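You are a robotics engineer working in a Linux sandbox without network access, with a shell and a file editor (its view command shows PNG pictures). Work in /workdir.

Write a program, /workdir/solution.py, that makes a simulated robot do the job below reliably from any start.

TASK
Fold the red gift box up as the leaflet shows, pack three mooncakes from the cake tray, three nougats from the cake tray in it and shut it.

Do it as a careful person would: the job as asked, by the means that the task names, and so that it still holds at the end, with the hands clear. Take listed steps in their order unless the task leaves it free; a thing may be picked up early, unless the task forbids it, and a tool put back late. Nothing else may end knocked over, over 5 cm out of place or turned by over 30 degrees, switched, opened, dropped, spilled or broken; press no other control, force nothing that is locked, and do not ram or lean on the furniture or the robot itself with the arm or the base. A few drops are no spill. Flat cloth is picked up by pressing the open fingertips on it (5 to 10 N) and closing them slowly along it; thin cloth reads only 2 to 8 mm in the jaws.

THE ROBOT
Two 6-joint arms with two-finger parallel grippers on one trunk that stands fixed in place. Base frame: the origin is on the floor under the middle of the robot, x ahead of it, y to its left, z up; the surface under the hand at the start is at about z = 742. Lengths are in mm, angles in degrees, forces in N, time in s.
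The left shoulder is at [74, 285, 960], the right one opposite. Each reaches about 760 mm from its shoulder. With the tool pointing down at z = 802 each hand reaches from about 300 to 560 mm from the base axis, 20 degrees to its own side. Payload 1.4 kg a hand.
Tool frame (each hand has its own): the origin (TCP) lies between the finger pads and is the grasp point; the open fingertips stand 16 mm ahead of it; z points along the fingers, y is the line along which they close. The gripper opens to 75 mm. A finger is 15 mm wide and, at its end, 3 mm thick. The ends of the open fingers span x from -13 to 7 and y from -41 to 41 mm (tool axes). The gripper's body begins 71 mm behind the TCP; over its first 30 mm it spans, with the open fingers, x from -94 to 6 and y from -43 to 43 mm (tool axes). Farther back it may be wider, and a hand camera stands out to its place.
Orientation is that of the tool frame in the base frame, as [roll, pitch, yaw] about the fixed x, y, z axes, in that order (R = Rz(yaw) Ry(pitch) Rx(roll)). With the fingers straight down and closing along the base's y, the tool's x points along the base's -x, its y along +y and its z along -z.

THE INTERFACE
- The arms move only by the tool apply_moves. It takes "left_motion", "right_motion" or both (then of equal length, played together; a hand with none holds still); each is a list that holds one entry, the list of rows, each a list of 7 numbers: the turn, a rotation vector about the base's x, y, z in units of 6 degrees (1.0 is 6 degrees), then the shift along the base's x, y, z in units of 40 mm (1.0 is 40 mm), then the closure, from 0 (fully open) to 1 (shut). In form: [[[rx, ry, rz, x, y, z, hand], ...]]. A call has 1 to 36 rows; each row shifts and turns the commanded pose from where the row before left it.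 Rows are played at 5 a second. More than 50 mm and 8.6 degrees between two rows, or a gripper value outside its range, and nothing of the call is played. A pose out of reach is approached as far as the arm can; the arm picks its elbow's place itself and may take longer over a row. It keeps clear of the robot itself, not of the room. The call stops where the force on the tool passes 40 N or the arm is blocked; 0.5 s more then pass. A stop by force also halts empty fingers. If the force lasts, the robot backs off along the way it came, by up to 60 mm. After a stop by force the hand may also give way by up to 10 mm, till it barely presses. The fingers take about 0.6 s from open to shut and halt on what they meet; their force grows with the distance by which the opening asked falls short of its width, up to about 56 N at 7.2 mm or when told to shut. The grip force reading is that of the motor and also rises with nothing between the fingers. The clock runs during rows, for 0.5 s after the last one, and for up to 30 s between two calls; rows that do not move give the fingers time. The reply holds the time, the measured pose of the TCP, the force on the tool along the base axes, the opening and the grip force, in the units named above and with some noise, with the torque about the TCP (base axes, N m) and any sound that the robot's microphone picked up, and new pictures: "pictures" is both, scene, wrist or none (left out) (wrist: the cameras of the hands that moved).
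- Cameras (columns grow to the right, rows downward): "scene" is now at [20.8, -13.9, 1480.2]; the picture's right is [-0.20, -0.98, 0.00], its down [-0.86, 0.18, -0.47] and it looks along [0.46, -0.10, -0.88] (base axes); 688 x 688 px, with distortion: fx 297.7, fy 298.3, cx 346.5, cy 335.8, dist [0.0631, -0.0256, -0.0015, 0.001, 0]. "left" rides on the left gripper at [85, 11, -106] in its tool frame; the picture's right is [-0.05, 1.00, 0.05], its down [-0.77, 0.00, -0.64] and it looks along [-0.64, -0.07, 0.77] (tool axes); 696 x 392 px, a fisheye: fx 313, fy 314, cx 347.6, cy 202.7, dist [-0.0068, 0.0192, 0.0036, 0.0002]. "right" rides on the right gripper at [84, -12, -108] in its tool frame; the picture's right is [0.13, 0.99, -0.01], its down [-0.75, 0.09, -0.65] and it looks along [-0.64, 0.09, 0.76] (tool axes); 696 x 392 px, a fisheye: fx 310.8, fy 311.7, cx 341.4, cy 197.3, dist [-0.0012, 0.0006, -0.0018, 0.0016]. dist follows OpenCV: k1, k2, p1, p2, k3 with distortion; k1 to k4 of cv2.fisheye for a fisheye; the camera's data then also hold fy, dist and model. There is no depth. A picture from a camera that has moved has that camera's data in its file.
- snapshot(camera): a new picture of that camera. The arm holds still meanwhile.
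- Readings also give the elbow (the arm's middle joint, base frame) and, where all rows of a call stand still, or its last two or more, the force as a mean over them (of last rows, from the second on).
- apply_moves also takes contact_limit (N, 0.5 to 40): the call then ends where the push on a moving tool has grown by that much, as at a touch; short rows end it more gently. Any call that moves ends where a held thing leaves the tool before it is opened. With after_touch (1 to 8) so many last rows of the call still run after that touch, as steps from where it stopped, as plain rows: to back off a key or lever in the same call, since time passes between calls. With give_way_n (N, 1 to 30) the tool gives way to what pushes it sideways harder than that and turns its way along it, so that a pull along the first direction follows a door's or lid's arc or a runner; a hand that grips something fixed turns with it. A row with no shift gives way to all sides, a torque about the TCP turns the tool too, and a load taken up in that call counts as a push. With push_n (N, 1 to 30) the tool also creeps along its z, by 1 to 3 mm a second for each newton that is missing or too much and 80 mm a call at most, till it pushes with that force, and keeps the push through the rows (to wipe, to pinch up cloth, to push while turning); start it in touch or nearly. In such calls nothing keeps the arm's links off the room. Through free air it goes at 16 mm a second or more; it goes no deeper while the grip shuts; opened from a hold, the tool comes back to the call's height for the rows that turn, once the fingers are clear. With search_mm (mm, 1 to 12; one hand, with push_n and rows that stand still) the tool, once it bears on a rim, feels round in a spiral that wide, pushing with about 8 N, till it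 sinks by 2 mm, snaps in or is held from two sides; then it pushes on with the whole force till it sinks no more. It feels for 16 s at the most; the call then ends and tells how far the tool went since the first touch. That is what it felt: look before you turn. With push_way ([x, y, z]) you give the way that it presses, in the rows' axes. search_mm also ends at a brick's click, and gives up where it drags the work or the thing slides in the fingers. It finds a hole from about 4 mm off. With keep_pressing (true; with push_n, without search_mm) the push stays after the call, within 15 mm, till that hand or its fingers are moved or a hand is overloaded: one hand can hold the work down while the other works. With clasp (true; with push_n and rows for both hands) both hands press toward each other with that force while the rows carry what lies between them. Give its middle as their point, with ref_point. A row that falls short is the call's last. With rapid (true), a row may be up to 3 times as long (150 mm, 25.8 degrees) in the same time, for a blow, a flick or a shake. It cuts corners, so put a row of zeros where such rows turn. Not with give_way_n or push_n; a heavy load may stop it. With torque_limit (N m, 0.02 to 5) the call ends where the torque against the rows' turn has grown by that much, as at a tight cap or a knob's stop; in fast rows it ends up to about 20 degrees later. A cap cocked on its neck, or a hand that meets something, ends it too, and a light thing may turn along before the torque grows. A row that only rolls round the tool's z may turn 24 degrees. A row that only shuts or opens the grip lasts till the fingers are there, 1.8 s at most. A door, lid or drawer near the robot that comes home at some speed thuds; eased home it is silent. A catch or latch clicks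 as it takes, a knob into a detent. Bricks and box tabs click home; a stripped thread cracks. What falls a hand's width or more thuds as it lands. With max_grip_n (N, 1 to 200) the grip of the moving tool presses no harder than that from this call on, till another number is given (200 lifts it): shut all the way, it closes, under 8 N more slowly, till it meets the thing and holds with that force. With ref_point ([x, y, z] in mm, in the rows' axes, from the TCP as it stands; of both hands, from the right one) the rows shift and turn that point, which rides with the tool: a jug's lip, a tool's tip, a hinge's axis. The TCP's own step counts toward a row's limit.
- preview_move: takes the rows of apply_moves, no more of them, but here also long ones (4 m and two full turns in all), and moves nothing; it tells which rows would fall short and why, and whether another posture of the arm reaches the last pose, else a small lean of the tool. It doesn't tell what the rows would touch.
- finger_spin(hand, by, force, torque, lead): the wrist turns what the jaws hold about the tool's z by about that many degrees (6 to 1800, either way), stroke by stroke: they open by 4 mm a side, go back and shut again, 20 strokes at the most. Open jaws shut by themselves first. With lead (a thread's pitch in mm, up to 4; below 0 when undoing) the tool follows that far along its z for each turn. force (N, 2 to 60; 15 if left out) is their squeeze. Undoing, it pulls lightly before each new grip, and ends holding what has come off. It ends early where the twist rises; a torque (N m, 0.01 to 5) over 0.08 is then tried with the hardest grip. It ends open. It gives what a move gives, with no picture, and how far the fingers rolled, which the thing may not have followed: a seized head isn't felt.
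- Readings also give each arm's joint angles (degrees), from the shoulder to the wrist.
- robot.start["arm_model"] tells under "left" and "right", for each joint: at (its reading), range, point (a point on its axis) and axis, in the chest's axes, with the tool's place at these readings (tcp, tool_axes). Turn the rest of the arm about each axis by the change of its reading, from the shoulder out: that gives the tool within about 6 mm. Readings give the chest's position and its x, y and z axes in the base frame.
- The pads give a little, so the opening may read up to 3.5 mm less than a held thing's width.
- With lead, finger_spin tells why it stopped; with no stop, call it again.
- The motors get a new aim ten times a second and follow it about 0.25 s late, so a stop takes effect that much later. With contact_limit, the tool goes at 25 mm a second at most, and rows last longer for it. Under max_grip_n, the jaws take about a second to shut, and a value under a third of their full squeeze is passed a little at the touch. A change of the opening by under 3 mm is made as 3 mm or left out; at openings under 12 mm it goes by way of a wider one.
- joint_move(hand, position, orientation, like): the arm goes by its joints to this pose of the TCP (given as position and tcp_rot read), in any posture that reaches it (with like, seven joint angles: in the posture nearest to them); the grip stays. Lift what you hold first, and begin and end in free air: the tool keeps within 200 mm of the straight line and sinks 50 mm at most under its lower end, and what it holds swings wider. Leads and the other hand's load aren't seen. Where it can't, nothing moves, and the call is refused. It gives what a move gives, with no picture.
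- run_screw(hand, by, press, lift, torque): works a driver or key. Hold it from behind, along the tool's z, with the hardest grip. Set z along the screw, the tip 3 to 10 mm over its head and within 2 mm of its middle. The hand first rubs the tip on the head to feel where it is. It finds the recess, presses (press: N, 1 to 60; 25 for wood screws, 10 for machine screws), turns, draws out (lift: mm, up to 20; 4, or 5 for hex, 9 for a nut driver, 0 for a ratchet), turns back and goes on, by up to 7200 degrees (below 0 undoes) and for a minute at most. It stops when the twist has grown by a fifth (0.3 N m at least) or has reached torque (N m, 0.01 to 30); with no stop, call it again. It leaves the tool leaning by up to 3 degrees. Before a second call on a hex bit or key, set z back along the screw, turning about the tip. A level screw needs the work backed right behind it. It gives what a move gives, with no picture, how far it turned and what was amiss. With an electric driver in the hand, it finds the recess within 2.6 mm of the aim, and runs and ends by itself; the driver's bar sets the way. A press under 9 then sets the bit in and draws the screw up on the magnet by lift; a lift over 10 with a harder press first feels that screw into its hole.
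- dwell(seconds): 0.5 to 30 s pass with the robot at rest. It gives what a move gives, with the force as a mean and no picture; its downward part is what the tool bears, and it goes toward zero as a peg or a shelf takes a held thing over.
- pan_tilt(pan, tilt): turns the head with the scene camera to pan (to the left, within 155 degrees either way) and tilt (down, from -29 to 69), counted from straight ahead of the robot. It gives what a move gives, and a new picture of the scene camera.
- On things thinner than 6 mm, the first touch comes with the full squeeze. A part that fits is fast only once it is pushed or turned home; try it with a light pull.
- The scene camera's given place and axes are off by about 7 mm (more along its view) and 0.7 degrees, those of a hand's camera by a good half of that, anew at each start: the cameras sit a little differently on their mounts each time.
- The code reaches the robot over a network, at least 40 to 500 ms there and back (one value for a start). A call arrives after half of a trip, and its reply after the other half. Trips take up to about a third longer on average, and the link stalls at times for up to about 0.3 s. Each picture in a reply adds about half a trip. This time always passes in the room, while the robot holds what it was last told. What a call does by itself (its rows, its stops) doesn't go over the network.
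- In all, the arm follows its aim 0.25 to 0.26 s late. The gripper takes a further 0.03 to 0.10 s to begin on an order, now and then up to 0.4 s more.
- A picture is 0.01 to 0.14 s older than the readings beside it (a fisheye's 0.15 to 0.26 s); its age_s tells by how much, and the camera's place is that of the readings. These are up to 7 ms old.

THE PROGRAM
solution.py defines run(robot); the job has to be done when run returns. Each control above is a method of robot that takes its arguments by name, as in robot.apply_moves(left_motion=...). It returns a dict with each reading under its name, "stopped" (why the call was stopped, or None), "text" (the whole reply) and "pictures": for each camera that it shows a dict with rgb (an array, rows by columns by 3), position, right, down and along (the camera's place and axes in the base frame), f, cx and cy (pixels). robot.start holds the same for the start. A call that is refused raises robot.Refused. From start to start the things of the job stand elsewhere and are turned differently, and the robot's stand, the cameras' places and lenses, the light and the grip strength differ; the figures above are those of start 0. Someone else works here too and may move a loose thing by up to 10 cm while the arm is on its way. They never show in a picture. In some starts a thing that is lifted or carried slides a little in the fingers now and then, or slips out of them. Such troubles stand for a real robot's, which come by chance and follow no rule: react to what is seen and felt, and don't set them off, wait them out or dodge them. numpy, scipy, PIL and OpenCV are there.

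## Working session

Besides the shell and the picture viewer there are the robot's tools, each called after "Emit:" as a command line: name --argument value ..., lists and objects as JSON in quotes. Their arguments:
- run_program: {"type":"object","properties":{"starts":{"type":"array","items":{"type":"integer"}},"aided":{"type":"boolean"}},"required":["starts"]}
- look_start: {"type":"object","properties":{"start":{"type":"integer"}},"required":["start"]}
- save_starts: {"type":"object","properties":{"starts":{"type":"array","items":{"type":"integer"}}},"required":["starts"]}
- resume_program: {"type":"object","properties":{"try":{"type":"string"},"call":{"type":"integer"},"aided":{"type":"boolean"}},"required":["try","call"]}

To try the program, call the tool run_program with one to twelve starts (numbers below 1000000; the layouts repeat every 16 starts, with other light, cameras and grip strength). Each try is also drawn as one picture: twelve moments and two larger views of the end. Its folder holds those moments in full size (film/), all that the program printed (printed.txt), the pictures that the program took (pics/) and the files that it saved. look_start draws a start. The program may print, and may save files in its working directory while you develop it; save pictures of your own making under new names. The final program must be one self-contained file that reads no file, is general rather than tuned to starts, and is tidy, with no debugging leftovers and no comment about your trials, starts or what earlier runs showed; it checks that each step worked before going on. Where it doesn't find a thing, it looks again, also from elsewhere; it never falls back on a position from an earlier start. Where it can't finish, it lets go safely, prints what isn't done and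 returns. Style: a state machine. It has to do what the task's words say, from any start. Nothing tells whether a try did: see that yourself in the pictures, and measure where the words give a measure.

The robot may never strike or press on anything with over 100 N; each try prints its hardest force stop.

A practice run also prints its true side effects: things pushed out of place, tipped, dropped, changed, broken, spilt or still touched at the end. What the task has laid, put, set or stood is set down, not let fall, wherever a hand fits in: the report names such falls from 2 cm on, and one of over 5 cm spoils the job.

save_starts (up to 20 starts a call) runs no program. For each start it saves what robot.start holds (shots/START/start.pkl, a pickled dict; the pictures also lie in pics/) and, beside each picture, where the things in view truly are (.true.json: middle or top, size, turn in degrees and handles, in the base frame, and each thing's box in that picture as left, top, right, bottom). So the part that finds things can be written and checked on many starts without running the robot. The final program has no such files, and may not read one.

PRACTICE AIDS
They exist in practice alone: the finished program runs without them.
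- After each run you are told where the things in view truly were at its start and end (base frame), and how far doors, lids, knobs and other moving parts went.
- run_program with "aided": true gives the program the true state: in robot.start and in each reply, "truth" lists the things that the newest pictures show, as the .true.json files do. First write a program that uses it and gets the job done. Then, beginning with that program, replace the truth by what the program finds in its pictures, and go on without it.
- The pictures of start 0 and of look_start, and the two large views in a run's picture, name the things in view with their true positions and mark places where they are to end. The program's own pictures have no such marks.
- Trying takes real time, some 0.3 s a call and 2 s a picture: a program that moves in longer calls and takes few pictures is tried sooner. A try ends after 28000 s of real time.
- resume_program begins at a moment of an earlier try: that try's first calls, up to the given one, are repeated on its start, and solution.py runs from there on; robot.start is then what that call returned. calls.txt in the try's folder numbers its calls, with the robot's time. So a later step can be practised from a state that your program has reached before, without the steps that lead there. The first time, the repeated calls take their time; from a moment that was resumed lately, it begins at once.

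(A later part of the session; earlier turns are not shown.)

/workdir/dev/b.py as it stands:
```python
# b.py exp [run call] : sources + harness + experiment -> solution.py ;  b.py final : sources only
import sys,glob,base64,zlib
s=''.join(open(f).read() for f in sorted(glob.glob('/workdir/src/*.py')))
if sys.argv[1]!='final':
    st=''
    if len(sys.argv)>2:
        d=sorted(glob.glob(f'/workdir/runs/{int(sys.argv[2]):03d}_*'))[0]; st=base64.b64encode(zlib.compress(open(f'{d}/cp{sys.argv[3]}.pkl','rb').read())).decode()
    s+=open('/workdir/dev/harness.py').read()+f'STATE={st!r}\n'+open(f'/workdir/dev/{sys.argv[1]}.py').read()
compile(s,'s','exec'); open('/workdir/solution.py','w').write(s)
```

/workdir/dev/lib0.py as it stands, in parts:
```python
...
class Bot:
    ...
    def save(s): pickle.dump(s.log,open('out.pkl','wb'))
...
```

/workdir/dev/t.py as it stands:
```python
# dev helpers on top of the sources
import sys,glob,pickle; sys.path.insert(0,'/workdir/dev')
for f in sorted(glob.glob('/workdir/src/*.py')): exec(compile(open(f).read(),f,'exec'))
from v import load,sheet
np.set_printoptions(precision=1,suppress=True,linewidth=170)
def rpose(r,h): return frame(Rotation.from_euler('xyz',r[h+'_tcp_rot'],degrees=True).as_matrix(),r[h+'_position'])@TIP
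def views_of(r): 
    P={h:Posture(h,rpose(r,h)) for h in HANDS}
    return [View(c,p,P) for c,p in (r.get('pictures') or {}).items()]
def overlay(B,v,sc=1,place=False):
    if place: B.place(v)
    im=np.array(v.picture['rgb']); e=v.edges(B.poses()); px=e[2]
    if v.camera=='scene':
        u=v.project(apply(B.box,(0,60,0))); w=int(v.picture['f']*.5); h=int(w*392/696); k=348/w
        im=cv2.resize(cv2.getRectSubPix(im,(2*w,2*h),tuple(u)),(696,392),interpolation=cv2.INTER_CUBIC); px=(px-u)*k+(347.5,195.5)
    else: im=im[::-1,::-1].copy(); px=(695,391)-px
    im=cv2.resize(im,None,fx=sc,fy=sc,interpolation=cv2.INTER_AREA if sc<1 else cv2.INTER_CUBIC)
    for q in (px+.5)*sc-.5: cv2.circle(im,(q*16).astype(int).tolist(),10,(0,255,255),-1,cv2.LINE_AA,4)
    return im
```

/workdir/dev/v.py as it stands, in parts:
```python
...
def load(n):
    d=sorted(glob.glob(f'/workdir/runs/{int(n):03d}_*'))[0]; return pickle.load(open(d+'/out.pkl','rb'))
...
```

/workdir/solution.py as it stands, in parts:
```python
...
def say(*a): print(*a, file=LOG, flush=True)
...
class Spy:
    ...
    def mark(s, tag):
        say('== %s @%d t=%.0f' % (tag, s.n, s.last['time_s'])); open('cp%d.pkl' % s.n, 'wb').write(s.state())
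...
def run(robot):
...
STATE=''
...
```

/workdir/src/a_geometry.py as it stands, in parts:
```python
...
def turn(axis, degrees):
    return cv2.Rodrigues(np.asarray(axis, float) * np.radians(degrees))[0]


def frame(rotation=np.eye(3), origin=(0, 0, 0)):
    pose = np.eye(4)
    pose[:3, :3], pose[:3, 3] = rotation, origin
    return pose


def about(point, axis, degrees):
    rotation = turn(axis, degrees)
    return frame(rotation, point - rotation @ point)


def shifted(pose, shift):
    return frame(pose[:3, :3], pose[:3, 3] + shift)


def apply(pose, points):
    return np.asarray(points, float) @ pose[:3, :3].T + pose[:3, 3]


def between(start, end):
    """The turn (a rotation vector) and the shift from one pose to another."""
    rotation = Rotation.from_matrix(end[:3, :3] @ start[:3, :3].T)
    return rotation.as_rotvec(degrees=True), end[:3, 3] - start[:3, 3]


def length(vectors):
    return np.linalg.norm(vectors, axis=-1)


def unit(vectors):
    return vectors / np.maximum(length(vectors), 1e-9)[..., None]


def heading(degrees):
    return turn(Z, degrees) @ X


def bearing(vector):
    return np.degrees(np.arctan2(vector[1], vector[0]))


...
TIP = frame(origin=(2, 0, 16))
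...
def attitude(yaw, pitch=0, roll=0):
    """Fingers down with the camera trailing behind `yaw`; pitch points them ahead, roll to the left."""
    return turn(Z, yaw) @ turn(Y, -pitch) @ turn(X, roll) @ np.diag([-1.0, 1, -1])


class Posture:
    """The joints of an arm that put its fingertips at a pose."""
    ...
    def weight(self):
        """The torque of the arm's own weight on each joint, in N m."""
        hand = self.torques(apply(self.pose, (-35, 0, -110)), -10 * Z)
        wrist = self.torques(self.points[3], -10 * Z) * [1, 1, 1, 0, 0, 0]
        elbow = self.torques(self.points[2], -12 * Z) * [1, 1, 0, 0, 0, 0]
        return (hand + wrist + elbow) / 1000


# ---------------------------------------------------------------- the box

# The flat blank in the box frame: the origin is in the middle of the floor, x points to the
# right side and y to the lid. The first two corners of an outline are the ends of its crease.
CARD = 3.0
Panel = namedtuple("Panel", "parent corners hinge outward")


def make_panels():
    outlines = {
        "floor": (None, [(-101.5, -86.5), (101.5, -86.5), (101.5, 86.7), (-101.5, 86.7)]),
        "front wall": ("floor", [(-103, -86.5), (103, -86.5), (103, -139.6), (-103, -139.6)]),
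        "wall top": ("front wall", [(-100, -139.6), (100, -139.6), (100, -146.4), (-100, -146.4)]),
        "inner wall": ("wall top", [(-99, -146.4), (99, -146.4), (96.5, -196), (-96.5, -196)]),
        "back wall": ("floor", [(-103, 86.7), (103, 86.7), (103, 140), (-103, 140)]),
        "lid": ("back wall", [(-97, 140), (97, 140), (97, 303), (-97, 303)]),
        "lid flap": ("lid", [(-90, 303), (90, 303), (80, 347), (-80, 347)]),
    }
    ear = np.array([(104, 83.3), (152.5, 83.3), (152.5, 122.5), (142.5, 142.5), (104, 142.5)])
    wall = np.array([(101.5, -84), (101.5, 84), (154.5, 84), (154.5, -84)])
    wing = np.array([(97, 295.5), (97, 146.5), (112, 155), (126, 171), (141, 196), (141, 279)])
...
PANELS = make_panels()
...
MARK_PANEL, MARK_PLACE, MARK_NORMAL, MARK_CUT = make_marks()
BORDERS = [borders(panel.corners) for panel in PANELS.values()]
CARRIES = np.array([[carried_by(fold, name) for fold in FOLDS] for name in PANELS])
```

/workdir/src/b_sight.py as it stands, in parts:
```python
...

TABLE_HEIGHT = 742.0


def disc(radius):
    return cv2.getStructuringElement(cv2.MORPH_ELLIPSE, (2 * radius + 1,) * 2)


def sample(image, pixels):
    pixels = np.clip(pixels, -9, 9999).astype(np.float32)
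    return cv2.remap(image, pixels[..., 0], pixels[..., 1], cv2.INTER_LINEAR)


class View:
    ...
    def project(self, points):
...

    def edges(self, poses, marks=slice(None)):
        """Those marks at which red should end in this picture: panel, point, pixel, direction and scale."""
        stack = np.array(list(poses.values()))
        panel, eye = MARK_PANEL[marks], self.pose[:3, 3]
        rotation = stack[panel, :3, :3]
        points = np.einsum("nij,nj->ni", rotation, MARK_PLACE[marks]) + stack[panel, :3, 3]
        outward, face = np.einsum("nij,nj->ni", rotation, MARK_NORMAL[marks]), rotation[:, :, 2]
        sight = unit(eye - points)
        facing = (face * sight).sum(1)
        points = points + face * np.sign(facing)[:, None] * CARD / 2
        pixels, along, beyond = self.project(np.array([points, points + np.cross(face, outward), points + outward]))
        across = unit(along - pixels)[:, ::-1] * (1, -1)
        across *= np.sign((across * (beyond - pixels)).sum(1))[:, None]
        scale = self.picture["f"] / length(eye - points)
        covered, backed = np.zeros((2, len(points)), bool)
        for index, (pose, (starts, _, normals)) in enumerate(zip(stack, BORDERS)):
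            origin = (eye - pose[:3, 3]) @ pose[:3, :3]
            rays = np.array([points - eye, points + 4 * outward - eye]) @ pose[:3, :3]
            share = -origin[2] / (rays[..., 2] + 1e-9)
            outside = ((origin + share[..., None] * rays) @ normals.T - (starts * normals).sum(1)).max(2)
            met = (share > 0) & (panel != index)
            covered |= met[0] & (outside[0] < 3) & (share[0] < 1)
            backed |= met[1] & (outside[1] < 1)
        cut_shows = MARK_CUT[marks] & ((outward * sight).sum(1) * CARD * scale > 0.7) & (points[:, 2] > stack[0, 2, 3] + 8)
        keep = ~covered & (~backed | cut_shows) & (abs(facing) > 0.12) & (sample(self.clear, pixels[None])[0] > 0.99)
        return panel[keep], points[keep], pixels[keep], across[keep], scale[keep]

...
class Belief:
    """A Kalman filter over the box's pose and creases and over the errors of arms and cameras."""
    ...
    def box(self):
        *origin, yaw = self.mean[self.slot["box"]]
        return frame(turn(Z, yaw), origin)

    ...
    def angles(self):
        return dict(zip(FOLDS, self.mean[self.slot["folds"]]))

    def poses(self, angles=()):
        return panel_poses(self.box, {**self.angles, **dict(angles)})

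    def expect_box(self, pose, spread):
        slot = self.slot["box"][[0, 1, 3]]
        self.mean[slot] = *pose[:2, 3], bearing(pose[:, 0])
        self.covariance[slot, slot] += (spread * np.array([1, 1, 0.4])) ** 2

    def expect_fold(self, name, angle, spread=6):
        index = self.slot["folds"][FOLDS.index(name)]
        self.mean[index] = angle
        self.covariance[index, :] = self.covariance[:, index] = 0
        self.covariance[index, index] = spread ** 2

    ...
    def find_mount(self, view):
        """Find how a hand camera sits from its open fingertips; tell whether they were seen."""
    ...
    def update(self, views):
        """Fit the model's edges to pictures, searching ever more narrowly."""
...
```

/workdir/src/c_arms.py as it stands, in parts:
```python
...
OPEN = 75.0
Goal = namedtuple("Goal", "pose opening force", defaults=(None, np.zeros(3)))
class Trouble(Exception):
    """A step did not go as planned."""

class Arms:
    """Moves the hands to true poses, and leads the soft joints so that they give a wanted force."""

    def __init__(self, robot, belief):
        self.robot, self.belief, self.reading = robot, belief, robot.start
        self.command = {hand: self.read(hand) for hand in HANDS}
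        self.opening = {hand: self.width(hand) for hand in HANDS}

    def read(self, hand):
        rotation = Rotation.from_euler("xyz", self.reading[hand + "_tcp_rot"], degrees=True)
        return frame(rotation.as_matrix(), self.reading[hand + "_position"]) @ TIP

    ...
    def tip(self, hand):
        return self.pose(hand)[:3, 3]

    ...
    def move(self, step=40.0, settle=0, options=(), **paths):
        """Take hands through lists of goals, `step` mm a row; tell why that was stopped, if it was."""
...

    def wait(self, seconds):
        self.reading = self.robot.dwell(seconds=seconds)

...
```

```bash
cd /workdir
cat > dev/col.py <<'E'
exec(open('/workdir/dev/t.py').read())
import itertools
def spheres(h,pose,w=0):
    P=Posture(h,pose); y=w/2
    S=[(0,s*(y+2),-8,8) for s in(1,-1)]+[(-10,s*(y+2),-28,14) for s in(1,-1)]+[(x,s*(y+6),-55,20) for s in(1,-1) for x in(-12,-45)]+[(x,s*max(22,y+5),-80,24) for s in(1,-1) for x in(-17,-70)]+[(-46,0,-120,33),(-46,0,-150,33),(15,0,-135,12),(45,0,-135,12),(85,0,-128,26)]
    S=np.array(S,float); C=list(apply(pose,S[:,:3])); r=list(S[:,3])
    C+=[P.points[4],P.points[4]+45*P.axes[4],(P.points[3]+P.points[4])/2+40*P.axes[4],P.points[3]]; r+=[38,45,40,45]
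    for t in np.linspace(0,.8,6): C.append(P.points[2]*(1-t)+P.points[3]*t+[0,0,15]); r.append(42)
    return np.array(C),np.array(r),P
def gap(a,b): return (np.linalg.norm(a[0][:,None]-b[0],axis=2)-a[1][:,None]-b[1]).min()
def plat(a):
    C,r,_=a; C=C[:-6]; r=r[:-6]; return (np.hypot(np.maximum(C[:,0]-150,0),np.maximum(abs(C[:,2]-885)-10,0))-r).min()
def bp(B,p,yaw,pitch=0,roll=0): return B@frame(attitude(yaw,pitch,roll),p)
def search(name,boxes,actor,acts,holds,lever,n=3,w=0):
    """acts: {key:[(p,yaw,pitch,roll)..]}"""
    holder='left' if actor=='right' else 'right'
    As={k:[[spheres(actor,bp(B,*q),w) for q in v] for B in boxes] for k,v in acts.items()}
    mg=lambda L:min(min(s[2].margin,plat(s)) for s in L)
    As={k:(v,mg(sum(v,[]))) for k,v in As.items()}; best=max(m for v,m in As.values()); As={k:v for k,v in As.items() if v[1]>6}
    Hs={k:[spheres(holder,bp(B,(k[0],k[1],0),*k[2:]),75) for B in boxes] for k in holds}
    Hs={k:(v,mg(v)) for k,v in Hs.items() if mg(v)>8}
    out=[]
    for (ka,(a,ma)),(kh,(hh,mh)) in itertools.product(As.items(),Hs.items()):
        g=min(gap(s,hs) for ss,hs in zip(a,hh) for s in ss)
        out.append((min(g,30)-.3*lever(ka,kh)+.5*min(ma,15)+.3*min(mh,15)-.2*abs(kh[3]),ka,kh,round(g),round(ma),round(mh)))
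    out.sort(reverse=True); print(name,actor,'best margin %.0f'%best,*[o[1:] for o in out[:n]])
E
cat > tmp/t3.py <<'E'
exec(open('dev/col.py').read())
for yaw in (15,30,45):
  boxes=[frame(turn(Z,yaw),c) for c in ((380,50,735),(440,50,735),(380,110,750))]
  print('yaw',yaw)
  for s,actors in ((-1,('left','right')),(1,('left',))):
    for actor in actors:
        acts={(ya,ty):[((s*165,ya,0),ty),((s*101,ya,50),ty),((s*65,ya,30),ty)] for ya in(-60,-30,0,30,60) for ty in(90,-90)}
        holds=[(-s*x,y,ty,p) for x in(45,) for y in(-40,0,40) for ty in range(-180,180,30) for p in(0,20)]
        search('side%d'%s,boxes,actor,acts,holds,lambda a,h:abs(a[0]-h[1]),2)
  acts={(xa,ty):[((xa,-205,0),ty),((xa,-120,100),ty),((xa,-75,30),ty)] for xa in(-85,-20,20) for ty in(0,180)}
  search('front',boxes,'right',acts,[(x,40,ty,p) for x in(-40,0,40) for ty in range(-180,180,30) for p in(0,20)],lambda a,h:abs(a[0]-h[0]),2,75)
E
python tmp/t3.py
```

```text
yaw 15
side-1 left best margin 29 ((30, -90), (45, -40, 90, 20), -9, 13, 22) ((30, -90), (45, -40, 60, 20), -13, 13, 38)
side-1 right best margin 12 ((-60, 90), (45, -40, 60, 0), 14, 12, 12) ((-30, 90), (45, 0, 60, 0), 18, 7, 16)
side1 left best margin -7
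front right best margin 27 ((-20, 0), (-40, 40, -60, 20), 10, 13, 41) ((-20, 0), (-40, 40, 60, 0), 4, 13, 11)
yaw 30
side-1 left best margin 24 ((0, -90), (45, 0, 0, 20), -71, 19, 26) ((-30, -90), (45, -40, 0, 20), -68, 24, 36)
side-1 right best margin 26 ((-60, -90), (45, 0, -60, 0), 30, 12, 21) ((-30, -90), (45, 0, -150, 20), 26, 7, 20)
side1 left best margin -23
front right best margin 22 ((-85, 0), (-40, 40, 30, 0), 7, 22, 24) ((-85, 0), (40, 40, 0, 0), 28, 22, 38)
yaw 45
side-1 left best margin 25 ((0, -90), (45, 0, 0, 20), -63, 25, 26) ((0, -90), (45, 0, -30, 20), -65, 25, 16)
side-1 right best margin 33 ((0, -90), (45, 0, -60, 0), 21, 25, 26) ((0, -90), (45, 0, -30, 20), 17, 25, 59)
side1 left best margin 29 ((30, -90), (-45, 40, 90, 0), 22, 18, 29) ((30, -90), (-45, 40, -90, 0), 7, 18, 21)
front right best margin 13 ((-85, 0), (40, 40, 0, 0), 28, 13, 43) ((-85, 0), (0, 40, 0, 0), 5, 13, 43)
```

```bash
cd /workdir && cat > tmp/t3.py <<'E'
exec(open('dev/col.py').read())
for yaw,yc in ((0,60),(0,130),(0,190),(15,130),(-15,130)):
  boxes=[frame(turn(Z,yaw),c) for c in ((375,yc,733),(425,yc,750))]
  print('yaw',yaw,yc)
  for s in (-1,1):
        acts={(ya,ty,t):[((s*165,ya,0),ty,0,-t*ty/90),((s*135,ya,40),ty,0,-t*ty/120),((s*65,ya,30),ty,0,-min(t,0)*ty/90)] for ya in(0,30,60) for ty in(90,-90) for t in ((0,10) if s>0 else (0,))}
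        holds=[(x,y,ty,p) for x in(-40,0,40) for y in(-60,-112) for ty in range(0,181,30) for p in(10,22)]
        search('side%d'%s,boxes,'left',acts,holds,lambda a,h:abs(a[0]-h[1])+a[2],2)
  acts={(xa,ty):[((xa,-205,0),ty),((xa,-120,100),ty,0,10 if ty==0 else -10),((xa,-75,30),ty,0,10 if ty==0 else -10)] for xa in(-85,-20,20) for ty in(0,180)}
  search('front',boxes,'right',acts,[(x,40,ty,p) for x in(-40,0,40) for ty in range(-180,180,30) for p in(0,22)],lambda a,h:abs(a[0]-h[0]),2,75)
E
python tmp/t3.py; python -c "
from PIL import Image
Image.open('runs/017_start0/film/05_96s.png').save('tmp/a.png')"
```

```text
yaw 0 60
side-1 left best margin -1
side1 left best margin 9 ((60, 90, 10), (-40, -60, 120, 10), 54, 9, 43) ((60, 90, 10), (-40, -60, 90, 10), 44, 9, 47)
front right best margin 30 ((20, 0), (0, 40, 60, 0), 21, 22, 33) ((-20, 0), (-40, 40, 60, 0), 21, 30, 30)
yaw 0 130
side-1 left best margin -5
side1 left best margin 31 ((0, 90, 10), (-40, -60, 120, 10), 29, 10, 33) ((0, 90, 10), (-40, -60, 30, 22), 29, 10, 62)
front right best margin 29 ((-20, 0), (-40, 40, 60, 0), 21, 24, 41) ((-20, 0), (-40, 40, -60, 22), 16, 24, 37)
yaw 0 190
side-1 left best margin -10
side1 left best margin 35 ((0, 90, 10), (-40, -60, 30, 22), 29, 18, 48) ((0, 90, 10), (-40, -60, 60, 22), 26, 18, 50)
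front right best margin 28 ((-85, 0), (-40, 40, 30, 0), 15, 28, 52) ((-85, 0), (40, 40, 0, 0), 41, 28, 38)
yaw 15 130
side-1 left best margin 12 ((0, -90, 0), (40, -112, 60, 22), 11, 12, 40) ((0, -90, 0), (40, -112, 30, 22), 11, 12, 46)
side1 left best margin 34 ((60, -90, 10), (-40, -60, 30, 22), 27, 34, 63) ((60, -90, 0), (-40, -60, 30, 22), 27, 7, 63)
front right best margin 26 ((-85, 0), (-40, 40, 30, 0), 15, 26, 52) ((-85, 0), (40, 40, 0, 0), 41, 26, 39)
yaw -15 130
side-1 left best margin 8 ((60, 90, 0), (40, -60, 150, 10), 31, 8, 12) ((60, 90, 0), (40, -60, 90, 10), 33, 8, 11)
side1 left best margin 28 ((0, 90, 10), (-40, -60, 120, 10), 28, 23, 35) ((0, 90, 10), (-40, -60, 30, 22), 29, 23, 47)
front right best margin 33 ((20, 0), (0, 40, 60, 0), 21, 28, 45) ((-20, 0), (-40, 40, 60, 0), 21, 33, 51)
```

View /workdir/runs/018_start0/film.png

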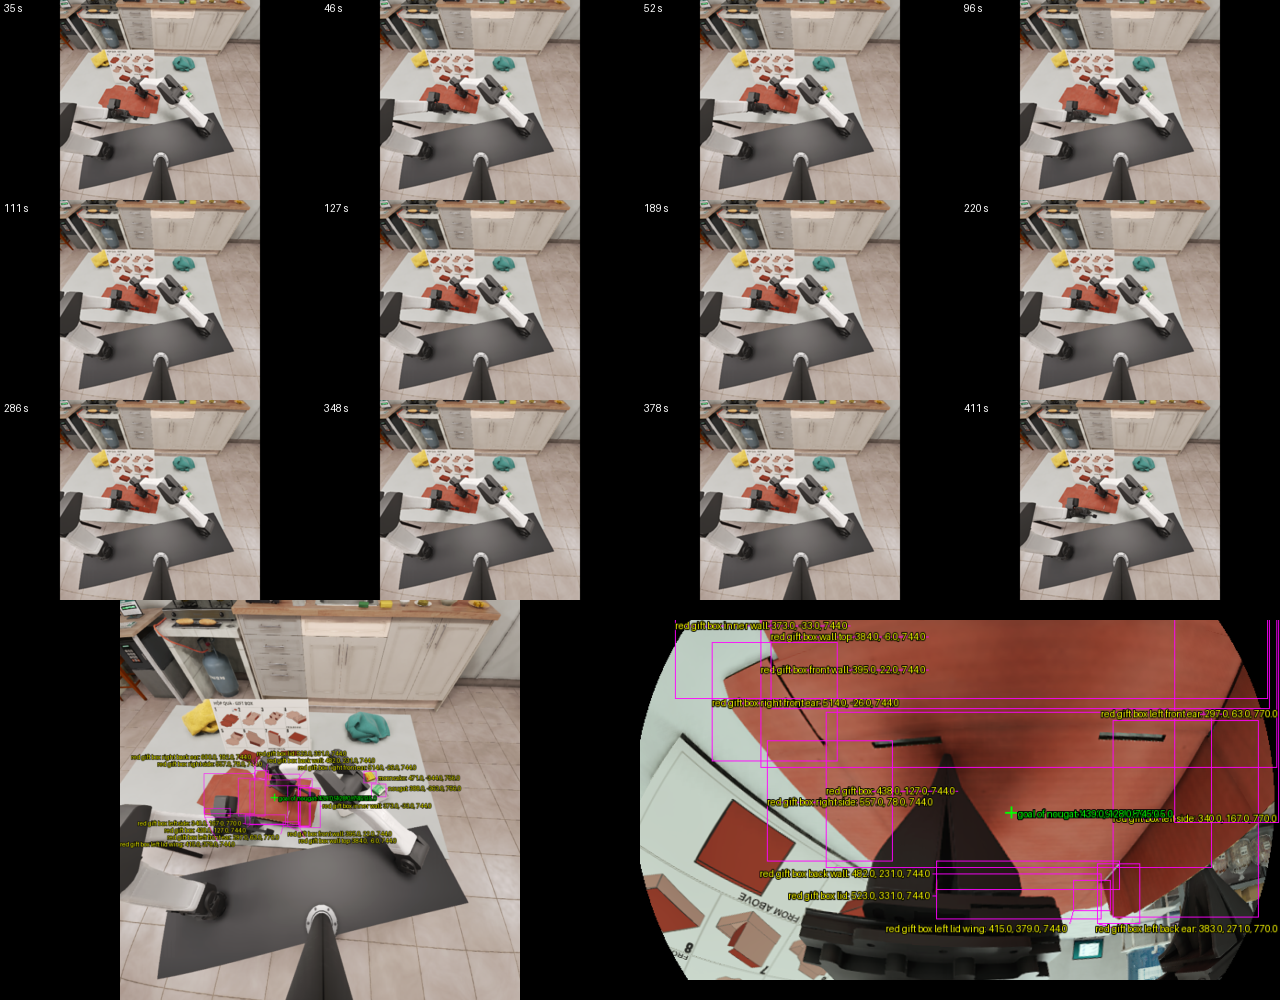

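```bash
cd /workdir && python - <<'E'
s=open('src/a_geometry.py').read()
s=s.replace('''        return (hand + wrist + elbow) / 1000
''','''        return (hand + wrist + elbow) / 1000

    def balls(self, opening):
        """Balls (x, y, z, radius) that cover fingers, hand, camera, wrist and forearm, in this order."""
        half = opening / 2
        pair = np.array([(0, half + 2, -8, 8), (-10, half + 2, -28, 14), (-12, half + 6, -55, 18),
                         (-45, half + 6, -65, 18), (-17, max(22, half), -85, 24), (-70, max(22, half), -85, 24)])
        hand = np.r_[np.stack([pair, pair * (1, -1, 1, 1)], 1).reshape(-1, 4),
                     [(-46, 0, -120, 33), (-46, 0, -150, 33), (25, 0, -135, 16), (85, 0, -128, 26)]]
        elbow, knuckle, wrist = self.points[2:5]
        motor = 45 * self.axes[4]
        arm = np.r_[[wrist, wrist + motor, (wrist + knuckle) / 2 + motor], np.linspace(knuckle, elbow + 15 * Z, 7)]
        return np.r_[np.c_[apply(self.pose, hand[:, :3]), hand[:, 3]], np.c_[arm, [38, 45, 38] + [43] * 7]]


def gap(balls, others):
    return (length(balls[:, None, :3] - others[:, :3]) - balls[:, None, 3] - others[:, 3]).min(initial=99)


def deck_gap(balls):
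    """The room between an arm and the deck on which the arms stand."""
    return (np.hypot(np.maximum(balls[:, 0] - 150, 0), np.maximum(balls[:, 2] - 895, 0)) - balls[:, 3]).min()
''')
s=s.replace('''CARRIES = np''','''OUTLINE = np.concatenate([panel.corners for panel in PANELS.values()])
CARRIES = np''')
s+='''def standing(poses):
    """Small balls along the borders of all panels that stand up from the table."""
    points = np.concatenate([apply(pose, MARK_PLACE[MARK_PANEL == index][::3])
                             for index, pose in enumerate(poses.values())])
    points = points[points[:, 2] > poses["floor"][2, 3] + 10]
    return np.c_[points, np.full(len(points), CARD)]


class Crease:
    """A crease in the room, with the ways in which its panel points and moves at each angle."""

    def __init__(self, poses, name):
        panel = PANELS[name]
        pose = poses[panel.parent]
        self.middle = apply(pose, panel.hinge)
        self.flat, self.normal = pose[:3, :3] @ panel.outward, pose[:3, 2]
        self.axis = np.cross(self.flat, self.normal)
        self.span = length(panel.corners[1] - panel.corners[0])
        self.depth = ((panel.corners - panel.hinge) @ panel.outward).max()

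    def radial(self, angle):
        return turn(self.axis, angle) @ self.flat

    def onward(self, angle):
        return self.radial(angle + 90)

    def push(self, angle, radius):
        """The force that bends the crease this far."""
        return self.onward(angle) * 0.012 * self.span * (11 + angle - 0.6 * max(angle - 35, 0)) / radius


'''
open('src/a_geometry.py','w').write(s)
s=open('src/b_sight.py').read()
s=s.replace('''TABLE_HEIGHT = 742.0
''','''TABLE_HEIGHT = 742.0


def table_grid(height, step, x_range=(100, 900), y_range=(-700, 900)):
    x, y = np.meshgrid(np.arange(*x_range, step), np.arange(*y_range, step), indexing="ij")
    return np.stack([x, y, np.full(x.shape, height)], -1)
''')
s=s.replace('''    def edges(self''','''    def flat_blank(self):
        """The pose of the flat blank, and the share of it that is seen."""
        grid = table_grid(TABLE_HEIGHT, 4)
        red = (sample(self.redness, self.project(grid)) > 0.17).astype(np.float32)
        matches = []
        for yaw in range(-180, 180, 3):
            stencil = np.zeros((201, 201), np.float32)
            for panel in PANELS.values():
                corners = (panel.corners @ turn(Z, yaw).T)[:, 1::-1] / 4 + 100
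                cv2.fillConvexPoly(stencil, corners.round().astype(np.int32), 1)
            share = cv2.filter2D(red, -1, stencil / stencil.sum(), borderType=cv2.BORDER_CONSTANT)
            matches.append((frame(turn(Z, yaw), grid.reshape(-1, 3)[share.argmax()]), share.max()))
        return max(matches, key=lambda match: match[1])

    def edges(self''')
open('src/b_sight.py','w').write(s)
s=open('src/c_arms.py').read()
s=s.replace('''    def wait(self''','''    def travel(self, height, **goals):
        """Take hands up to a height, across, and down to their goals."""
        paths = {}
        for hand, goal in goals.items():
            start, end = (shifted(pose, Z * max(height - pose[2, 3], 0)) for pose in (self.pose(hand), goal.pose))
            yaws = [bearing(posture.axes[1]) - 90 + HANDS[hand] * posture.angles[5]
                    for posture in (Posture(hand, start), Posture(hand, end))]
            lean, shift = between(*(frame(turn(Z, -yaw) @ pose[:3, :3], pose[:3, 3])
                                    for yaw, pose in zip(yaws, (start, end))))
            paths[hand] = [Goal(start)]
            for share in (1 / 3, 2 / 3, 1):
                spin = turn(Z, np.interp(share, (0, 1), yaws)) @ turn(lean, share) @ turn(Z, -yaws[0])
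                paths[hand].append(Goal(within_reach(hand, frame(spin @ start[:3, :3], start[:3, 3] + share * shift)),
                                        goal.opening))
            paths[hand][0] = Goal(within_reach(hand, start))
            paths[hand].append(goal)
        self.move(settle=1, **paths)

    def wait(self''')
s=s.replace('''class Arms:''','''def other(hand):
    return "right" if hand == "left" else "left"


def within_reach(hand, pose):
    """The pose, with the fingers leaning outward as far as the arm needs."""
    for _ in range(15):
        posture = Posture(hand, pose)
        if posture.angles[2] > 30 and posture.angles[3] < 80:
            break
        pose = about(pose[:3, 3], posture.axes[1], -3) @ pose
    return pose


class Arms:''')
open('src/c_arms.py','w').write(s)
E
cat > src/d_job.py <<'E'
# ---------------------------------------------------------------- choosing how to work

Way = namedtuple("Way", "cost hand goals choice")
Grip = namedtuple("Grip", "along side roll pitch")


def reachable(way, obstacles=None):
    """The way with a cost for its lack of room, and the balls that its arm sweeps; None if it is out of reach."""
    postures = [Posture(way.hand, goal.pose) for goal in way.goals]
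    margin = min(posture.margin for posture in postures)
    if margin < 5:
        return None
    balls = np.concatenate([posture.balls(goal.opening) for posture, goal in zip(postures, way.goals)])
    room = min(deck_gap(balls) - 10, 99 if obstacles is None else gap(balls, obstacles))
    if room < 2:
        return None
    return way._replace(cost=way.cost + 1.5 * max(18 - margin, 0) + max(15 - room, 0)), balls


def cheapest(ways, count, obstacles=None):
    options = filter(None, (reachable(way, obstacles) for way in ways))
    return sorted(options, key=lambda option: option[0].cost)[:count]


def presses(hand, box, spots):
    """The ways to set both open fingertips on the card at one of these spots of the box frame."""
    return [Way(0.2 * pitch, hand, [Goal(box @ frame(attitude(yaw, pitch), (*spot, CARD / 2)), OPEN)], spot)
            for spot in spots for yaw in range(0, 360, 30) for pitch in (0, 12, 22)]


def pair_up(strokes, box, spots, obstacles):
    """The best stroke of one hand together with the best way for the other to hold the card down."""
    pairs = []
    for hand in HANDS:
        options = cheapest([way for way in strokes if way.hand == hand], 30)
        holds = cheapest(presses(other(hand), box, spots), 999, obstacles) if options else []
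        for stroke, swept in options:
            goal = stroke.goals[1]
            for hold, balls in holds:
                lever = np.cross(goal.pose[:3, 3] - hold.goals[0].pose[:3, 3], goal.force)[2]
                room = gap(swept, balls)
                if room > 5:
                    pairs.append((stroke.cost + hold.cost + 0.05 * abs(lever) + max(30 - room, 0), stroke, hold))
    if not pairs:
        raise Trouble("the hands have no room to work together")
    return min(pairs, key=lambda pair: pair[0])[1:]


def edge_attitude(crease, grip, angle):
    """Shut fingers with their flat side to a panel; their lean toward the crease wanes as it rises."""
    roll = grip.roll * np.interp(angle, (0, 110), (1, 0))
    return turn(crease.axis, roll) @ attitude(bearing(crease.axis * grip.side), grip.pitch)


def on_edge(crease, grip, angle, extra=0.0):
    """The goal of fingertips that hold a panel's cut edge by pressing it toward its crease."""
    point = crease.middle + grip.along * crease.axis + crease.depth * crease.radial(angle)
    force = crease.push(angle, crease.depth) * min(angle / 5, 1) - 4.5 * crease.radial(angle)
    return Goal(frame(edge_attitude(crease, grip, angle), point + (3 + extra) * crease.flat - Z * CARD / 2), 0, force)


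def on_face(crease, grip, angle, effort=1.0):
    """The goal of fingertips that push a panel over from behind."""
    drop = 11 * crease.radial(max(angle, 90))
    point = crease.middle + grip.along * crease.axis + crease.depth * crease.radial(angle) - drop
    point = point + 3 * crease.flat - CARD / 2 * crease.onward(angle)
    return Goal(frame(edge_attitude(crease, grip, angle), point), 0, effort * crease.push(angle, crease.depth - 8))


def on_ear(crease, grip, angle, effort=1.0):
    """The goal of fingertips that sweep an upright ear round; `grip` is their turn at its start and end."""
    point = crease.middle + 10 * crease.axis * np.sign(crease.axis[2]) + 40 * crease.radial(angle)
    yaw = bearing(-crease.onward(angle)) + np.sign(crease.axis[2]) * np.interp(angle, (0, 135), grip[:2])
    return Goal(frame(turn(grip[2], 1) @ attitude(yaw), point - 6 * crease.onward(angle)), 0,
                effort * crease.push(max(angle, -11), 40))


# ---------------------------------------------------------------- the job

class Job:
    def __init__(self, robot):
        self.belief = Belief()
        self.arms = Arms(robot, self.belief)

    @property
    def table(self):
        return self.belief.box[2, 3] - CARD / 2

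    def stand_back(self):
        goals = {}
        for hand, place in (("left", (270, 430)), ("right", (270, -200))):
            place = np.r_[place, self.table + 170]
            aim = bearing(apply(self.belief.box, (0, 50, 0)) - place)
            goals[hand] = Goal(within_reach(hand, frame(attitude(np.clip(aim, -60, 70)), place)), OPEN)
        self.arms.travel(self.table + 125, **goals)

    def look(self, *cameras):
        self.views = [self.arms.view(camera) for camera in cameras]
        self.belief.update(self.views)

    def survey(self, moved=5):
        self.stand_back()
        self.belief.expect_box(self.belief.box, moved)
        self.look("scene", *HANDS)

    def find_blank(self):
        arms, belief = self.arms, self.belief
        belief.mean[2] = TABLE_HEIGHT
        arms.travel(960, left=Goal(frame(attitude(60, 15), (200, 560, 980)), OPEN),
                    right=Goal(frame(attitude(-40, 15), (250, -500, 980)), OPEN))
        view = arms.view("scene")
        pose, share = view.flat_blank()
        belief.expect_box(pose, 0)
        belief.update([view])
        for hand in HANDS:
            for reach, spin, height in ((300, 0, 190), (400, -70, 110), (400, 70, 110), (430, 0, 70)):
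                foot = np.array([60, 300 * HANDS[hand], self.table + height])
                azimuth = bearing(belief.box[:3, 3] - foot)
                place = foot + min(length(belief.box[:3, 3] - foot), reach + 80) * heading(azimuth) - 60 * heading(azimuth + spin)
                arms.travel(0, **{hand: Goal(within_reach(hand, frame(attitude(azimuth + spin), place)), OPEN)})
                view = arms.view(hand)
                if hand in belief.mount or belief.find_mount(view):
                    belief.update([view])
            self.stand_back()

    def slide(self, target, spots=((0, 0), (0, 60))):
        """Drag the card over the table with two fingertips."""
        arms, start = self.arms, self.belief.box
        ways = []
        for hand in HANDS:
            for way in presses(hand, start, spots):
                first = way.goals[0].pose
                spin, shift = between(first, target @ np.linalg.inv(start) @ first)
                force = 3.5 * unit(shift) * min(length(shift) / 20, 1) - 8 * Z
                ways.append(way._replace(goals=[Goal(frame(turn(spin, share) @ first[:3, :3], first[:3, 3] + share * shift), OPEN, force)
                                                for share in np.linspace(0, 1, 4)]))
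        way = cheapest(ways, 1)[0][0]
        first = way.goals[0].pose
        arms.travel(self.table + 125, **{way.hand: Goal(shifted(first, 15 * Z), OPEN)})
        arms.move(12, **{way.hand: [Goal(first, OPEN, -8 * Z)] + way.goals + [Goal(way.goals[-1].pose, OPEN, -8 * Z)]})
        end = arms.pose(way.hand)
        arms.move(12, **{way.hand: [Goal(end), Goal(shifted(end, 20 * Z))]})
        self.belief.expect_box(target, 10)
        self.survey()

    def team_up(self, strokes, spots, *states):
        """Choose a stroke, hold the card down with one hand and bring the other over the stroke's start."""
        obstacles = np.concatenate([standing(self.belief.poses(state)) for state in ({}, *states)])
        stroke, self.hold = pair_up(strokes, self.belief.box, spots, obstacles)
        say("   plan", stroke.hand, stroke.choice, "%.0f" % stroke.cost, "hold", self.hold.choice, "%.0f" % self.hold.cost)
        self.actor, spot = stroke.hand, self.hold.goals[0].pose
        self.arms.travel(self.table + 125, **{self.hold.hand: Goal(shifted(spot, 15 * Z), OPEN)})
        self.arms.move(6, **{self.hold.hand: [Goal(spot), Goal(spot, OPEN, -20 * Z)]})
        self.arms.travel(self.table + 125, **{self.actor: Goal(shifted(stroke.goals[0].pose, 15 * Z), stroke.goals[0].opening)})
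        return stroke

    def stroke(self, goals, step=8, settle=0):
        """Move the working hand while the holding hand takes up its push."""
        spot = self.hold.goals[0].pose
        braces = [Goal(spot, OPEN, -20 * Z - goal.force * (1, 1, 0)) for goal in goals]
        self.arms.move(step, settle, **{self.actor: goals, self.hold.hand: braces})
        return self.arms.tip(self.actor)

    def let_go(self):
        self.arms.move(15, **{self.actor: [Goal(within_reach(self.actor, shifted(self.arms.pose(self.actor), 50 * Z)))]})
        spot = self.arms.pose(self.hold.hand)
        self.arms.move(10, **{self.hold.hand: [Goal(spot), Goal(shifted(spot, 15 * Z))]})

    def prise(self, crease, grip, top):
        """Raise a flat panel by its cut edge."""
        beside = on_edge(crease, grip, 0, 10).pose
        touch = self.stroke([Goal(beside, 0, -8 * Z)], 5, 1)
        sink = (touch[2] - beside[2, 3] - 0.5) * Z
        goal = on_edge(crease, grip, 0)
        extra = (self.stroke([goal._replace(pose=shifted(goal.pose, sink))], 5, 1) - goal.pose[:3, 3]) @ crease.flat
        if extra < -9:
            raise Trouble("the fingertips rode over the edge")
        self.stroke([on_edge(crease, grip, angle, extra) for angle in np.linspace(5, top, 9)], 6, 5)

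    def fold_flat_panel(self, name, spots, target):
        crease = Crease(self.belief.poses(), name)
        ways = [Way(0.1 * abs(along) + roll + 0.4 * abs(pitch), hand,
                    [on_edge(crease, grip, 0, 15), on_face(crease, grip, 90), on_face(crease, grip, target)], grip)
                for hand in HANDS for along in crease.span * np.array([-0.2, 0, 0.2]) for side in (1, -1)
                for roll in (0, 7, 14) for pitch in (-10, 0, 12) for grip in [Grip(along, side, roll, pitch)]]
        grip = self.team_up(ways, spots, {name: 90}, {name: target}).choice
        self.prise(crease, grip, 65)
        clear = [Goal(shifted(on_edge(crease, grip, angle).pose, 12 * crease.radial(angle))) for angle in (55, 35, 12)]
        self.stroke(clear, 12)
        self.arms.view(self.actor)
        self.stroke([on_face(crease, grip, angle) for angle in np.linspace(30, target, 12)], 8, 2)
        self.arms.view(self.actor)
        self.arms.wait(8)
        self.stroke([on_face(crease, grip, angle, 0) for angle in np.linspace(target - 15, 0.4 * target, 5)], 12)
        self.belief.expect_fold(name, 0.58 * target)
        self.let_go()
        self.survey()

    def fold_ear(self, name, target=130):
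        side = PANELS[name].parent
        crease = Crease(self.belief.poses(), name)
        ways = [Way(0.05 * abs(135 + last - first) + lean, hand, [on_ear(crease, grip, angle) for angle in (-25, 45, 90, target)], grip)
                for hand in HANDS for first, last in ((70, -65), (90, -20), (20, -90), (90, 30), (-30, -90), (90, 90), (-90, -90), (0, 0))
                for lean in (0, 10, 20)
                for grip in [(first, last, -lean * Posture(hand, frame(attitude(0), crease.middle)).axes[1])]]
        grip = self.team_up(ways, FLOOR_SPOTS, {name: 90}, {name: target}).choice
        self.stroke([on_ear(crease, grip, angle) for angle in np.linspace(-25, target, 14)], 8, 2)
        self.arms.view(self.actor)
        self.arms.wait(6)
        self.stroke([on_ear(crease, grip, angle, 0) for angle in np.linspace(target - 15, 0.4 * target, 5)], 12)
        self.belief.expect_fold(name, 0.58 * target)
        self.belief.expect_fold(side, self.belief.angles[side])
        self.let_go()
        self.survey()


FLOOR_SPOTS = [(x, y) for x in (-45, 0, 45) for y in (-50, 0, 50)]
E
cat > dev/e3.py <<'E'
def main(j):
    j.find_blank(); SPY.mark('found')
    j.slide(frame(turn(Z,0),(400,125,j.belief.box[2,3]))); SPY.mark('slid')
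    for n in ('left side','right side'):
        j.fold_flat_panel(n,FLOOR_SPOTS,132); SPY.mark(n)
    for n in ('left front ear','right front ear','left back ear','right back ear'):
        j.fold_ear(n); SPY.mark(n)
E
cat > dev/fake.py <<'E'
# kinematic dry run of solution.py with no pictures: catches exceptions and planning failures
import sys,os,pickle,time; os.chdir('/workdir/tmp')
exec(compile(open('/workdir/solution.py').read(),'/workdir/solution.py','exec'))
class Fake:
    Refused=KeyError
    def __init__(s):
        s.start=pickle.load(open('/workdir/shots/0/start.pkl','rb')); s.r=dict(s.start,text='')
        if STATE:
            st=pickle.loads(zlib.decompress(base64.b64decode(STATE)))
            for h in HANDS:
                T=st[2][h]@np.linalg.inv(TIP); s.r[h+'_position']=T[:3,3]; s.r[h+'_tcp_rot']=Rotation.from_matrix(T[:3,:3]).as_euler('xyz',degrees=True)
            s.start=dict(s.r)
    def apply_moves(s,**k):
        for h in HANDS:
            for row in k.get(h+'_motion',[[]])[0]:
                row=np.array(row); assert length(row[:3])*6<8.6 and length(row[3:6])*40<50
                s.r[h+'_position']=s.r[h+'_position']+row[3:6]*40; s.r[h+'_gripper_width']=75*(1-row[6])
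                R=Rotation.from_rotvec(row[:3]*6,degrees=True)*Rotation.from_euler('xyz',s.r[h+'_tcp_rot'],degrees=True); s.r[h+'_tcp_rot']=R.as_euler('xyz',degrees=True)
                P=Posture(h,frame(R.as_matrix(),s.r[h+'_position'])@TIP)
                if P.margin<-1: say('UNREACH',h,P.pose[:3,3],P.angles)
        return dict(s.r,pictures=None)
    def dwell(s,**k): return dict(s.r,pictures=None)
    def snapshot(s,camera): return dict(text='',pictures={camera:s.start['pictures'][camera]})
Belief.update=lambda s,v:[setattr(x,'agreement',1) for x in v]
Belief.find_mount=lambda s,v:s.mount.setdefault(v.camera,np.zeros(3)) is not None
t=time.time(); run(Fake()); print('cpu',time.time()-t)
print(''.join(l for l in open('log.txt') if not l.startswith('#'))[-2500:])
E
python dev/b.py e3 && python dev/fake.py
```

```text
cpu 1.0942025184631348
== found @20 t=0
== slid @27 t=0
   plan left Grip(along=np.float64(-33.6), side=-1, roll=7, pitch=12) 15 hold (45, -50) 2
Traceback (most recent call last):
  File "/workdir/solution.py", line 876, in run
    try: main(j)
         ~~~~^^^
  File "/workdir/solution.py", line 888, in main
    j.fold_flat_panel(n,FLOOR_SPOTS,132); SPY.mark(n)
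    ~~~~~~~~~~~~~~~~~^^^^^^^^^^^^^^^^^^^
  File "/workdir/solution.py", line 790, in fold_flat_panel
    self.prise(crease, grip, 65)
    ~~~~~~~~~~^^^^^^^^^^^^^^^^^^
  File "/workdir/solution.py", line 780, in prise
    raise Trouble("the fingertips rode over the edge")
Trouble: the fingertips rode over the edge

== end @32 t=0
```

Emit:
run_program --starts '[0]' --aided true

```text
start 0: the program crashed; ended at 66 s after 29 calls; force stops 1, the hardest at 44 N; side effects: gift is still touched; picture: runs/020_start0/film.png
truly, at the start (base frame, mm): red gift box middle [425.0, 126.0, 744.0], turned -20.0 degrees; mooncake middle [471.0, -344.0, 756.0], turned 10.0 degrees; red gift box inside top [425.0, 128.0, 745.0], turned -20.0 degrees; mooncake middle [358.0, -272.0, 756.0], turned 133.0 degrees; mooncake middle [450.0, -170.0, 756.0], turned 145.0 degrees; nougat middle [388.0, -363.0, 756.0], turned 123.0 degrees; nougat middle [361.0, -186.0, 756.0], turned -17.0 degrees; nougat middle [459.0, -262.0, 756.0], turned 31.0 degrees; red gift box left front ear middle [265.0, 66.0, 744.0], turned to -0.0 degrees (shut 90.0, open 0.0); cake tray middle [414.0, -260.0, 749.0], turned -167.0 degrees; red gift box wall top middle [375.0, -8.0, 744.0], turned to -0.0 degrees (shut 90.0, open 0.0); red gift box inner wall middle [364.0, -35.0, 744.0], turned to -0.0 degrees (shut 90.0, open 0.0); red gift box front wall middle [385.0, 20.0, 744.0], turned to -0.0 degrees (shut 90.0, open 0.0); red gift box left side middle [305.0, 171.0, 744.0], turned to 0.0 degrees (shut 90.0, open 0.0); red gift box right front ear middle [505.0, -24.0, 744.0], turned to 0.0 degrees (shut 90.0, open 0.0); red gift box left back ear middle [344.0,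 276.0, 744.0], turned to 0.0 degrees (shut 90.0, open 0.0)
truly, at the end (base frame, mm): red gift box middle [422.0, 127.0, 744.0], turned -20.0 degrees; mooncake middle [471.0, -344.0, 756.0], turned 10.0 degrees; red gift box inside top [423.0, 129.0, 745.0], turned -20.0 degrees; mooncake middle [358.0, -272.0, 756.0], turned 133.0 degrees; mooncake middle [450.0, -170.0, 756.0], turned 145.0 degrees; nougat middle [388.0, -363.0, 756.0], turned 123.0 degrees; nougat middle [361.0, -186.0, 756.0], turned -17.0 degrees; nougat middle [459.0, -262.0, 756.0], turned 31.0 degrees; red gift box back wall middle [461.0, 234.0, 744.0], turned to 0.0 degrees (shut 90.0, open 0.0); red gift box right back ear middle [581.0, 189.0, 744.0], turned to 0.0 degrees (shut 90.0, open 0.0); red gift box right side middle [543.0, 83.0, 744.0], turned to 0.0 degrees (shut 90.0, open 0.0); red gift box left back ear middle [341.0, 277.0, 744.0], turned to 0.0 degrees (shut 90.0, open 0.0); red gift box left side middle [302.0, 171.0, 744.0], turned to 0.0 degrees (shut 90.0, open 0.0); red gift box lid middle [498.0, 335.0, 744.0], turned to -0.0 degrees (shut 90.0, open 0.0); red gift box front wall middle [383.0, 21.0, 744.0], turned to 0.0 degrees (shut 90.0, open 0.0); red gift box right lid wing middle [610.0, 298.0, 744.0], turned to 0.0 degrees (shut 90.0, open 0.0)
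truly, parts that move: red gift box left front ear turns from 90 (shut) to 0 (open) degrees: -0 at the start, -0 to -0 on the way, 0 at the end; red gift box wall top turns from 90 (shut) to 0 (open) degrees: -0 at the start, -0 to -0 on the way, 0 at the end; red gift box inner wall turns from 90 (shut) to 0 (open) degrees: -0 at the start, -0 to -0 on the way, 0 at the end; red gift box front wall turns from 90 (shut) to 0 (open) degrees: -0 at the start, -0 to -0 on the way, 0 at the end; red gift box left side turns from 90 (shut) to 0 (open) degrees: 0 at the start, 0 to 0 on the way, 0 at the end; red gift box right front ear turns from 90 (shut) to 0 (open) degrees: 0 at the start, 0 to 0 on the way, 0 at the end; red gift box left back ear turns from 90 (shut) to 0 (open) degrees: 0 at the start, 0 to 0 on the way, 0 at the end; red gift box left lid wing turns from 90 (shut) to 0 (open) degrees: 0 at the start, 0 to 0 on the way, 0 at the end
Traceback (most recent call last):
  File "solution.py", line 879, in run
    SPY.mark('end')
    ~~~~~~~~^^^^^^^
  File "solution.py", line 859, in mark
    say('== %s @%d t=%.0f' % (tag, s.n, s.last['time_s'])); open('cp%d.pkl' % s.n, 'wb').write(s.state())
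                                                                                               ~~~~~~~^^
  File "solution.py", line 857, in state
    return pickle.dumps((s.n, j.belief.__dict__, j.arms.command, j.arms.opening, {k: v for k, v in j.__dict__.items() if k not in ('arms', 'belief', 'robot', 'views')}))
           ~~~~~~~~~~~~^^^^^^^^^^^^^^^^^^^^^^^^^^^^^^^^^^^^^^^^^^^^^^^^^^^^^^^^^^^^^^^^^^^^^^^^^^^^^^^^^^^^^^^^^^^^^^^^^^^^^^^^^^^^^^^^^^^^^^^^^^^^^^^^^^^^^^^^^^^^^^^^^^
_pickle.PicklingError: Can't pickle <class '<run_path>.Way'>: import of module '<run_path>' failed
```

```bash
cd /workdir && cut -c1-260 runs/020_start0/log.txt | head -120
```

```text
#1 l[198.8 560.5 238.2] F(-2 -2 -1) w75 r[251.0 -499.4 236.1] F(1 0 1) w75
   fit s1.00 [415.8 122.7 742.7 -20.6] 
#3 l[-76.6 5.4 189.1] F(-3 1 -0) w75
   fit l1.00 [426.9 118.9 745.1 -21. ] 
#5 l[-2.0 55.8 109.0] F(-0 -0 1) w75
   fit l1.00 [427.7 118.3 744.3 -21. ] 
#7 l[-12.1 -55.4 107.0] F(3 -2 -1) w75
   fit l0.99 [427.4 118.5 744.  -21. ] 
#9 l[-54.1 5.2 67.1] F(2 -1 -1) w75
   fit l0.98 [427.7 118.1 743.5 -21. ] 
#11 l[-259.8 235.5 168.4] F(0 1 -2) w75 r[-35.1 -352.0 169.1] F(-2 -1 -0) w75
#12 r[-81.1 -220.1 189.4] F(-2 -2 -0) w75
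   fit r1.00 [427.  117.6 742.8 -21.2] 
#14 r[-84.9 -70.7 109.5] F(-3 -5 -1) w75
   fit r1.00 [425.9 115.6 742.1 -21.2] 
#16 r[19.8 -108.8 107.6] F(3 4 1) w75
   fit r0.91 [425.1 114.2 741.5 -21.3] 
#18 r[-34.2 -95.6 65.3] F(4 3 -0) w75
   fit r0.87 [425.2 114.2 741.2 -21.3] 
#20 l[-259.6 238.0 168.4] F(2 0 0) w75 r[-32.0 -352.2 166.8] F(2 2 1) w75
== found @20 t=44
#21 l[-2.5 1.8 16.0] F(-2 -0 0) w75
#22 l[-14.2 5.5 -3.7] F(5 -4 29) w75 rgb=(423, 127, 744, -20, 0)
#23 l[-16.3 6.2 14.2] F(-1 -0 -2) w75 rgb=(422, 128, 744, -20, 0)
#24 l[-129.4 302.1 168.3] F(2 2 0) w75 r[-128.6 -324.3 168.0] F(-2 -2 -1) w75
   fit s0.20 l0.21 r0.15 [404.6 123.8 741.4  -4.1] 
== slid @27 t=55
   plan right Grip(along=np.float64(0.0), side=1, roll=0, pitch=12) 5 hold (45, 50) 0
#28 l[42.2 50.1 18.1] F(2 -0 -0) w75
#29 l[41.3 48.7 2.0] F(2 1 7) w75 !stops so far: 1, the hardest at 44 N !stopped in row 12 (left hand): the force on the tool passed its limit at 44 N (the readings are from after the stop); the commanded pose is now the measured one rgb=(422, 127, 744, -20, 0
Traceback (most recent call last):
  File "solution.py", line 876, in run
    try: main(j)
         ~~~~^^^
  File "solution.py", line 888, in main
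    j.fold_flat_panel(n,FLOOR_SPOTS,132); SPY.mark(n)
    ~~~~~~~~~~~~~~~~~^^^^^^^^^^^^^^^^^^^
  File "solution.py", line 789, in fold_flat_panel
    grip = self.team_up(ways, spots, {name: 90}, {name: target}).choice
           ~~~~~~~~~~~~^^^^^^^^^^^^^^^^^^^^^^^^^^^^^^^^^^^^^^^^^
  File "solution.py", line 756, in team_up
    self.arms.move(6, **{self.hold.hand: [Goal(spot), Goal(spot, OPEN, -20 * Z)]})
    ~~~~~~~~~~~~~~^^^^^^^^^^^^^^^^^^^^^^^^^^^^^^^^^^^^^^^^^^^^^^^^^^^^^^^^^^^^^^^^
  File "solution.py", line 571, in move
    raise Trouble(stopped)
<run_path>.Trouble: stopped in row 12 (left hand): the force on the tool passed its limit at 44 N (the readings are from after the stop); the commanded pose is now the measured one

== end @29 t=66
```

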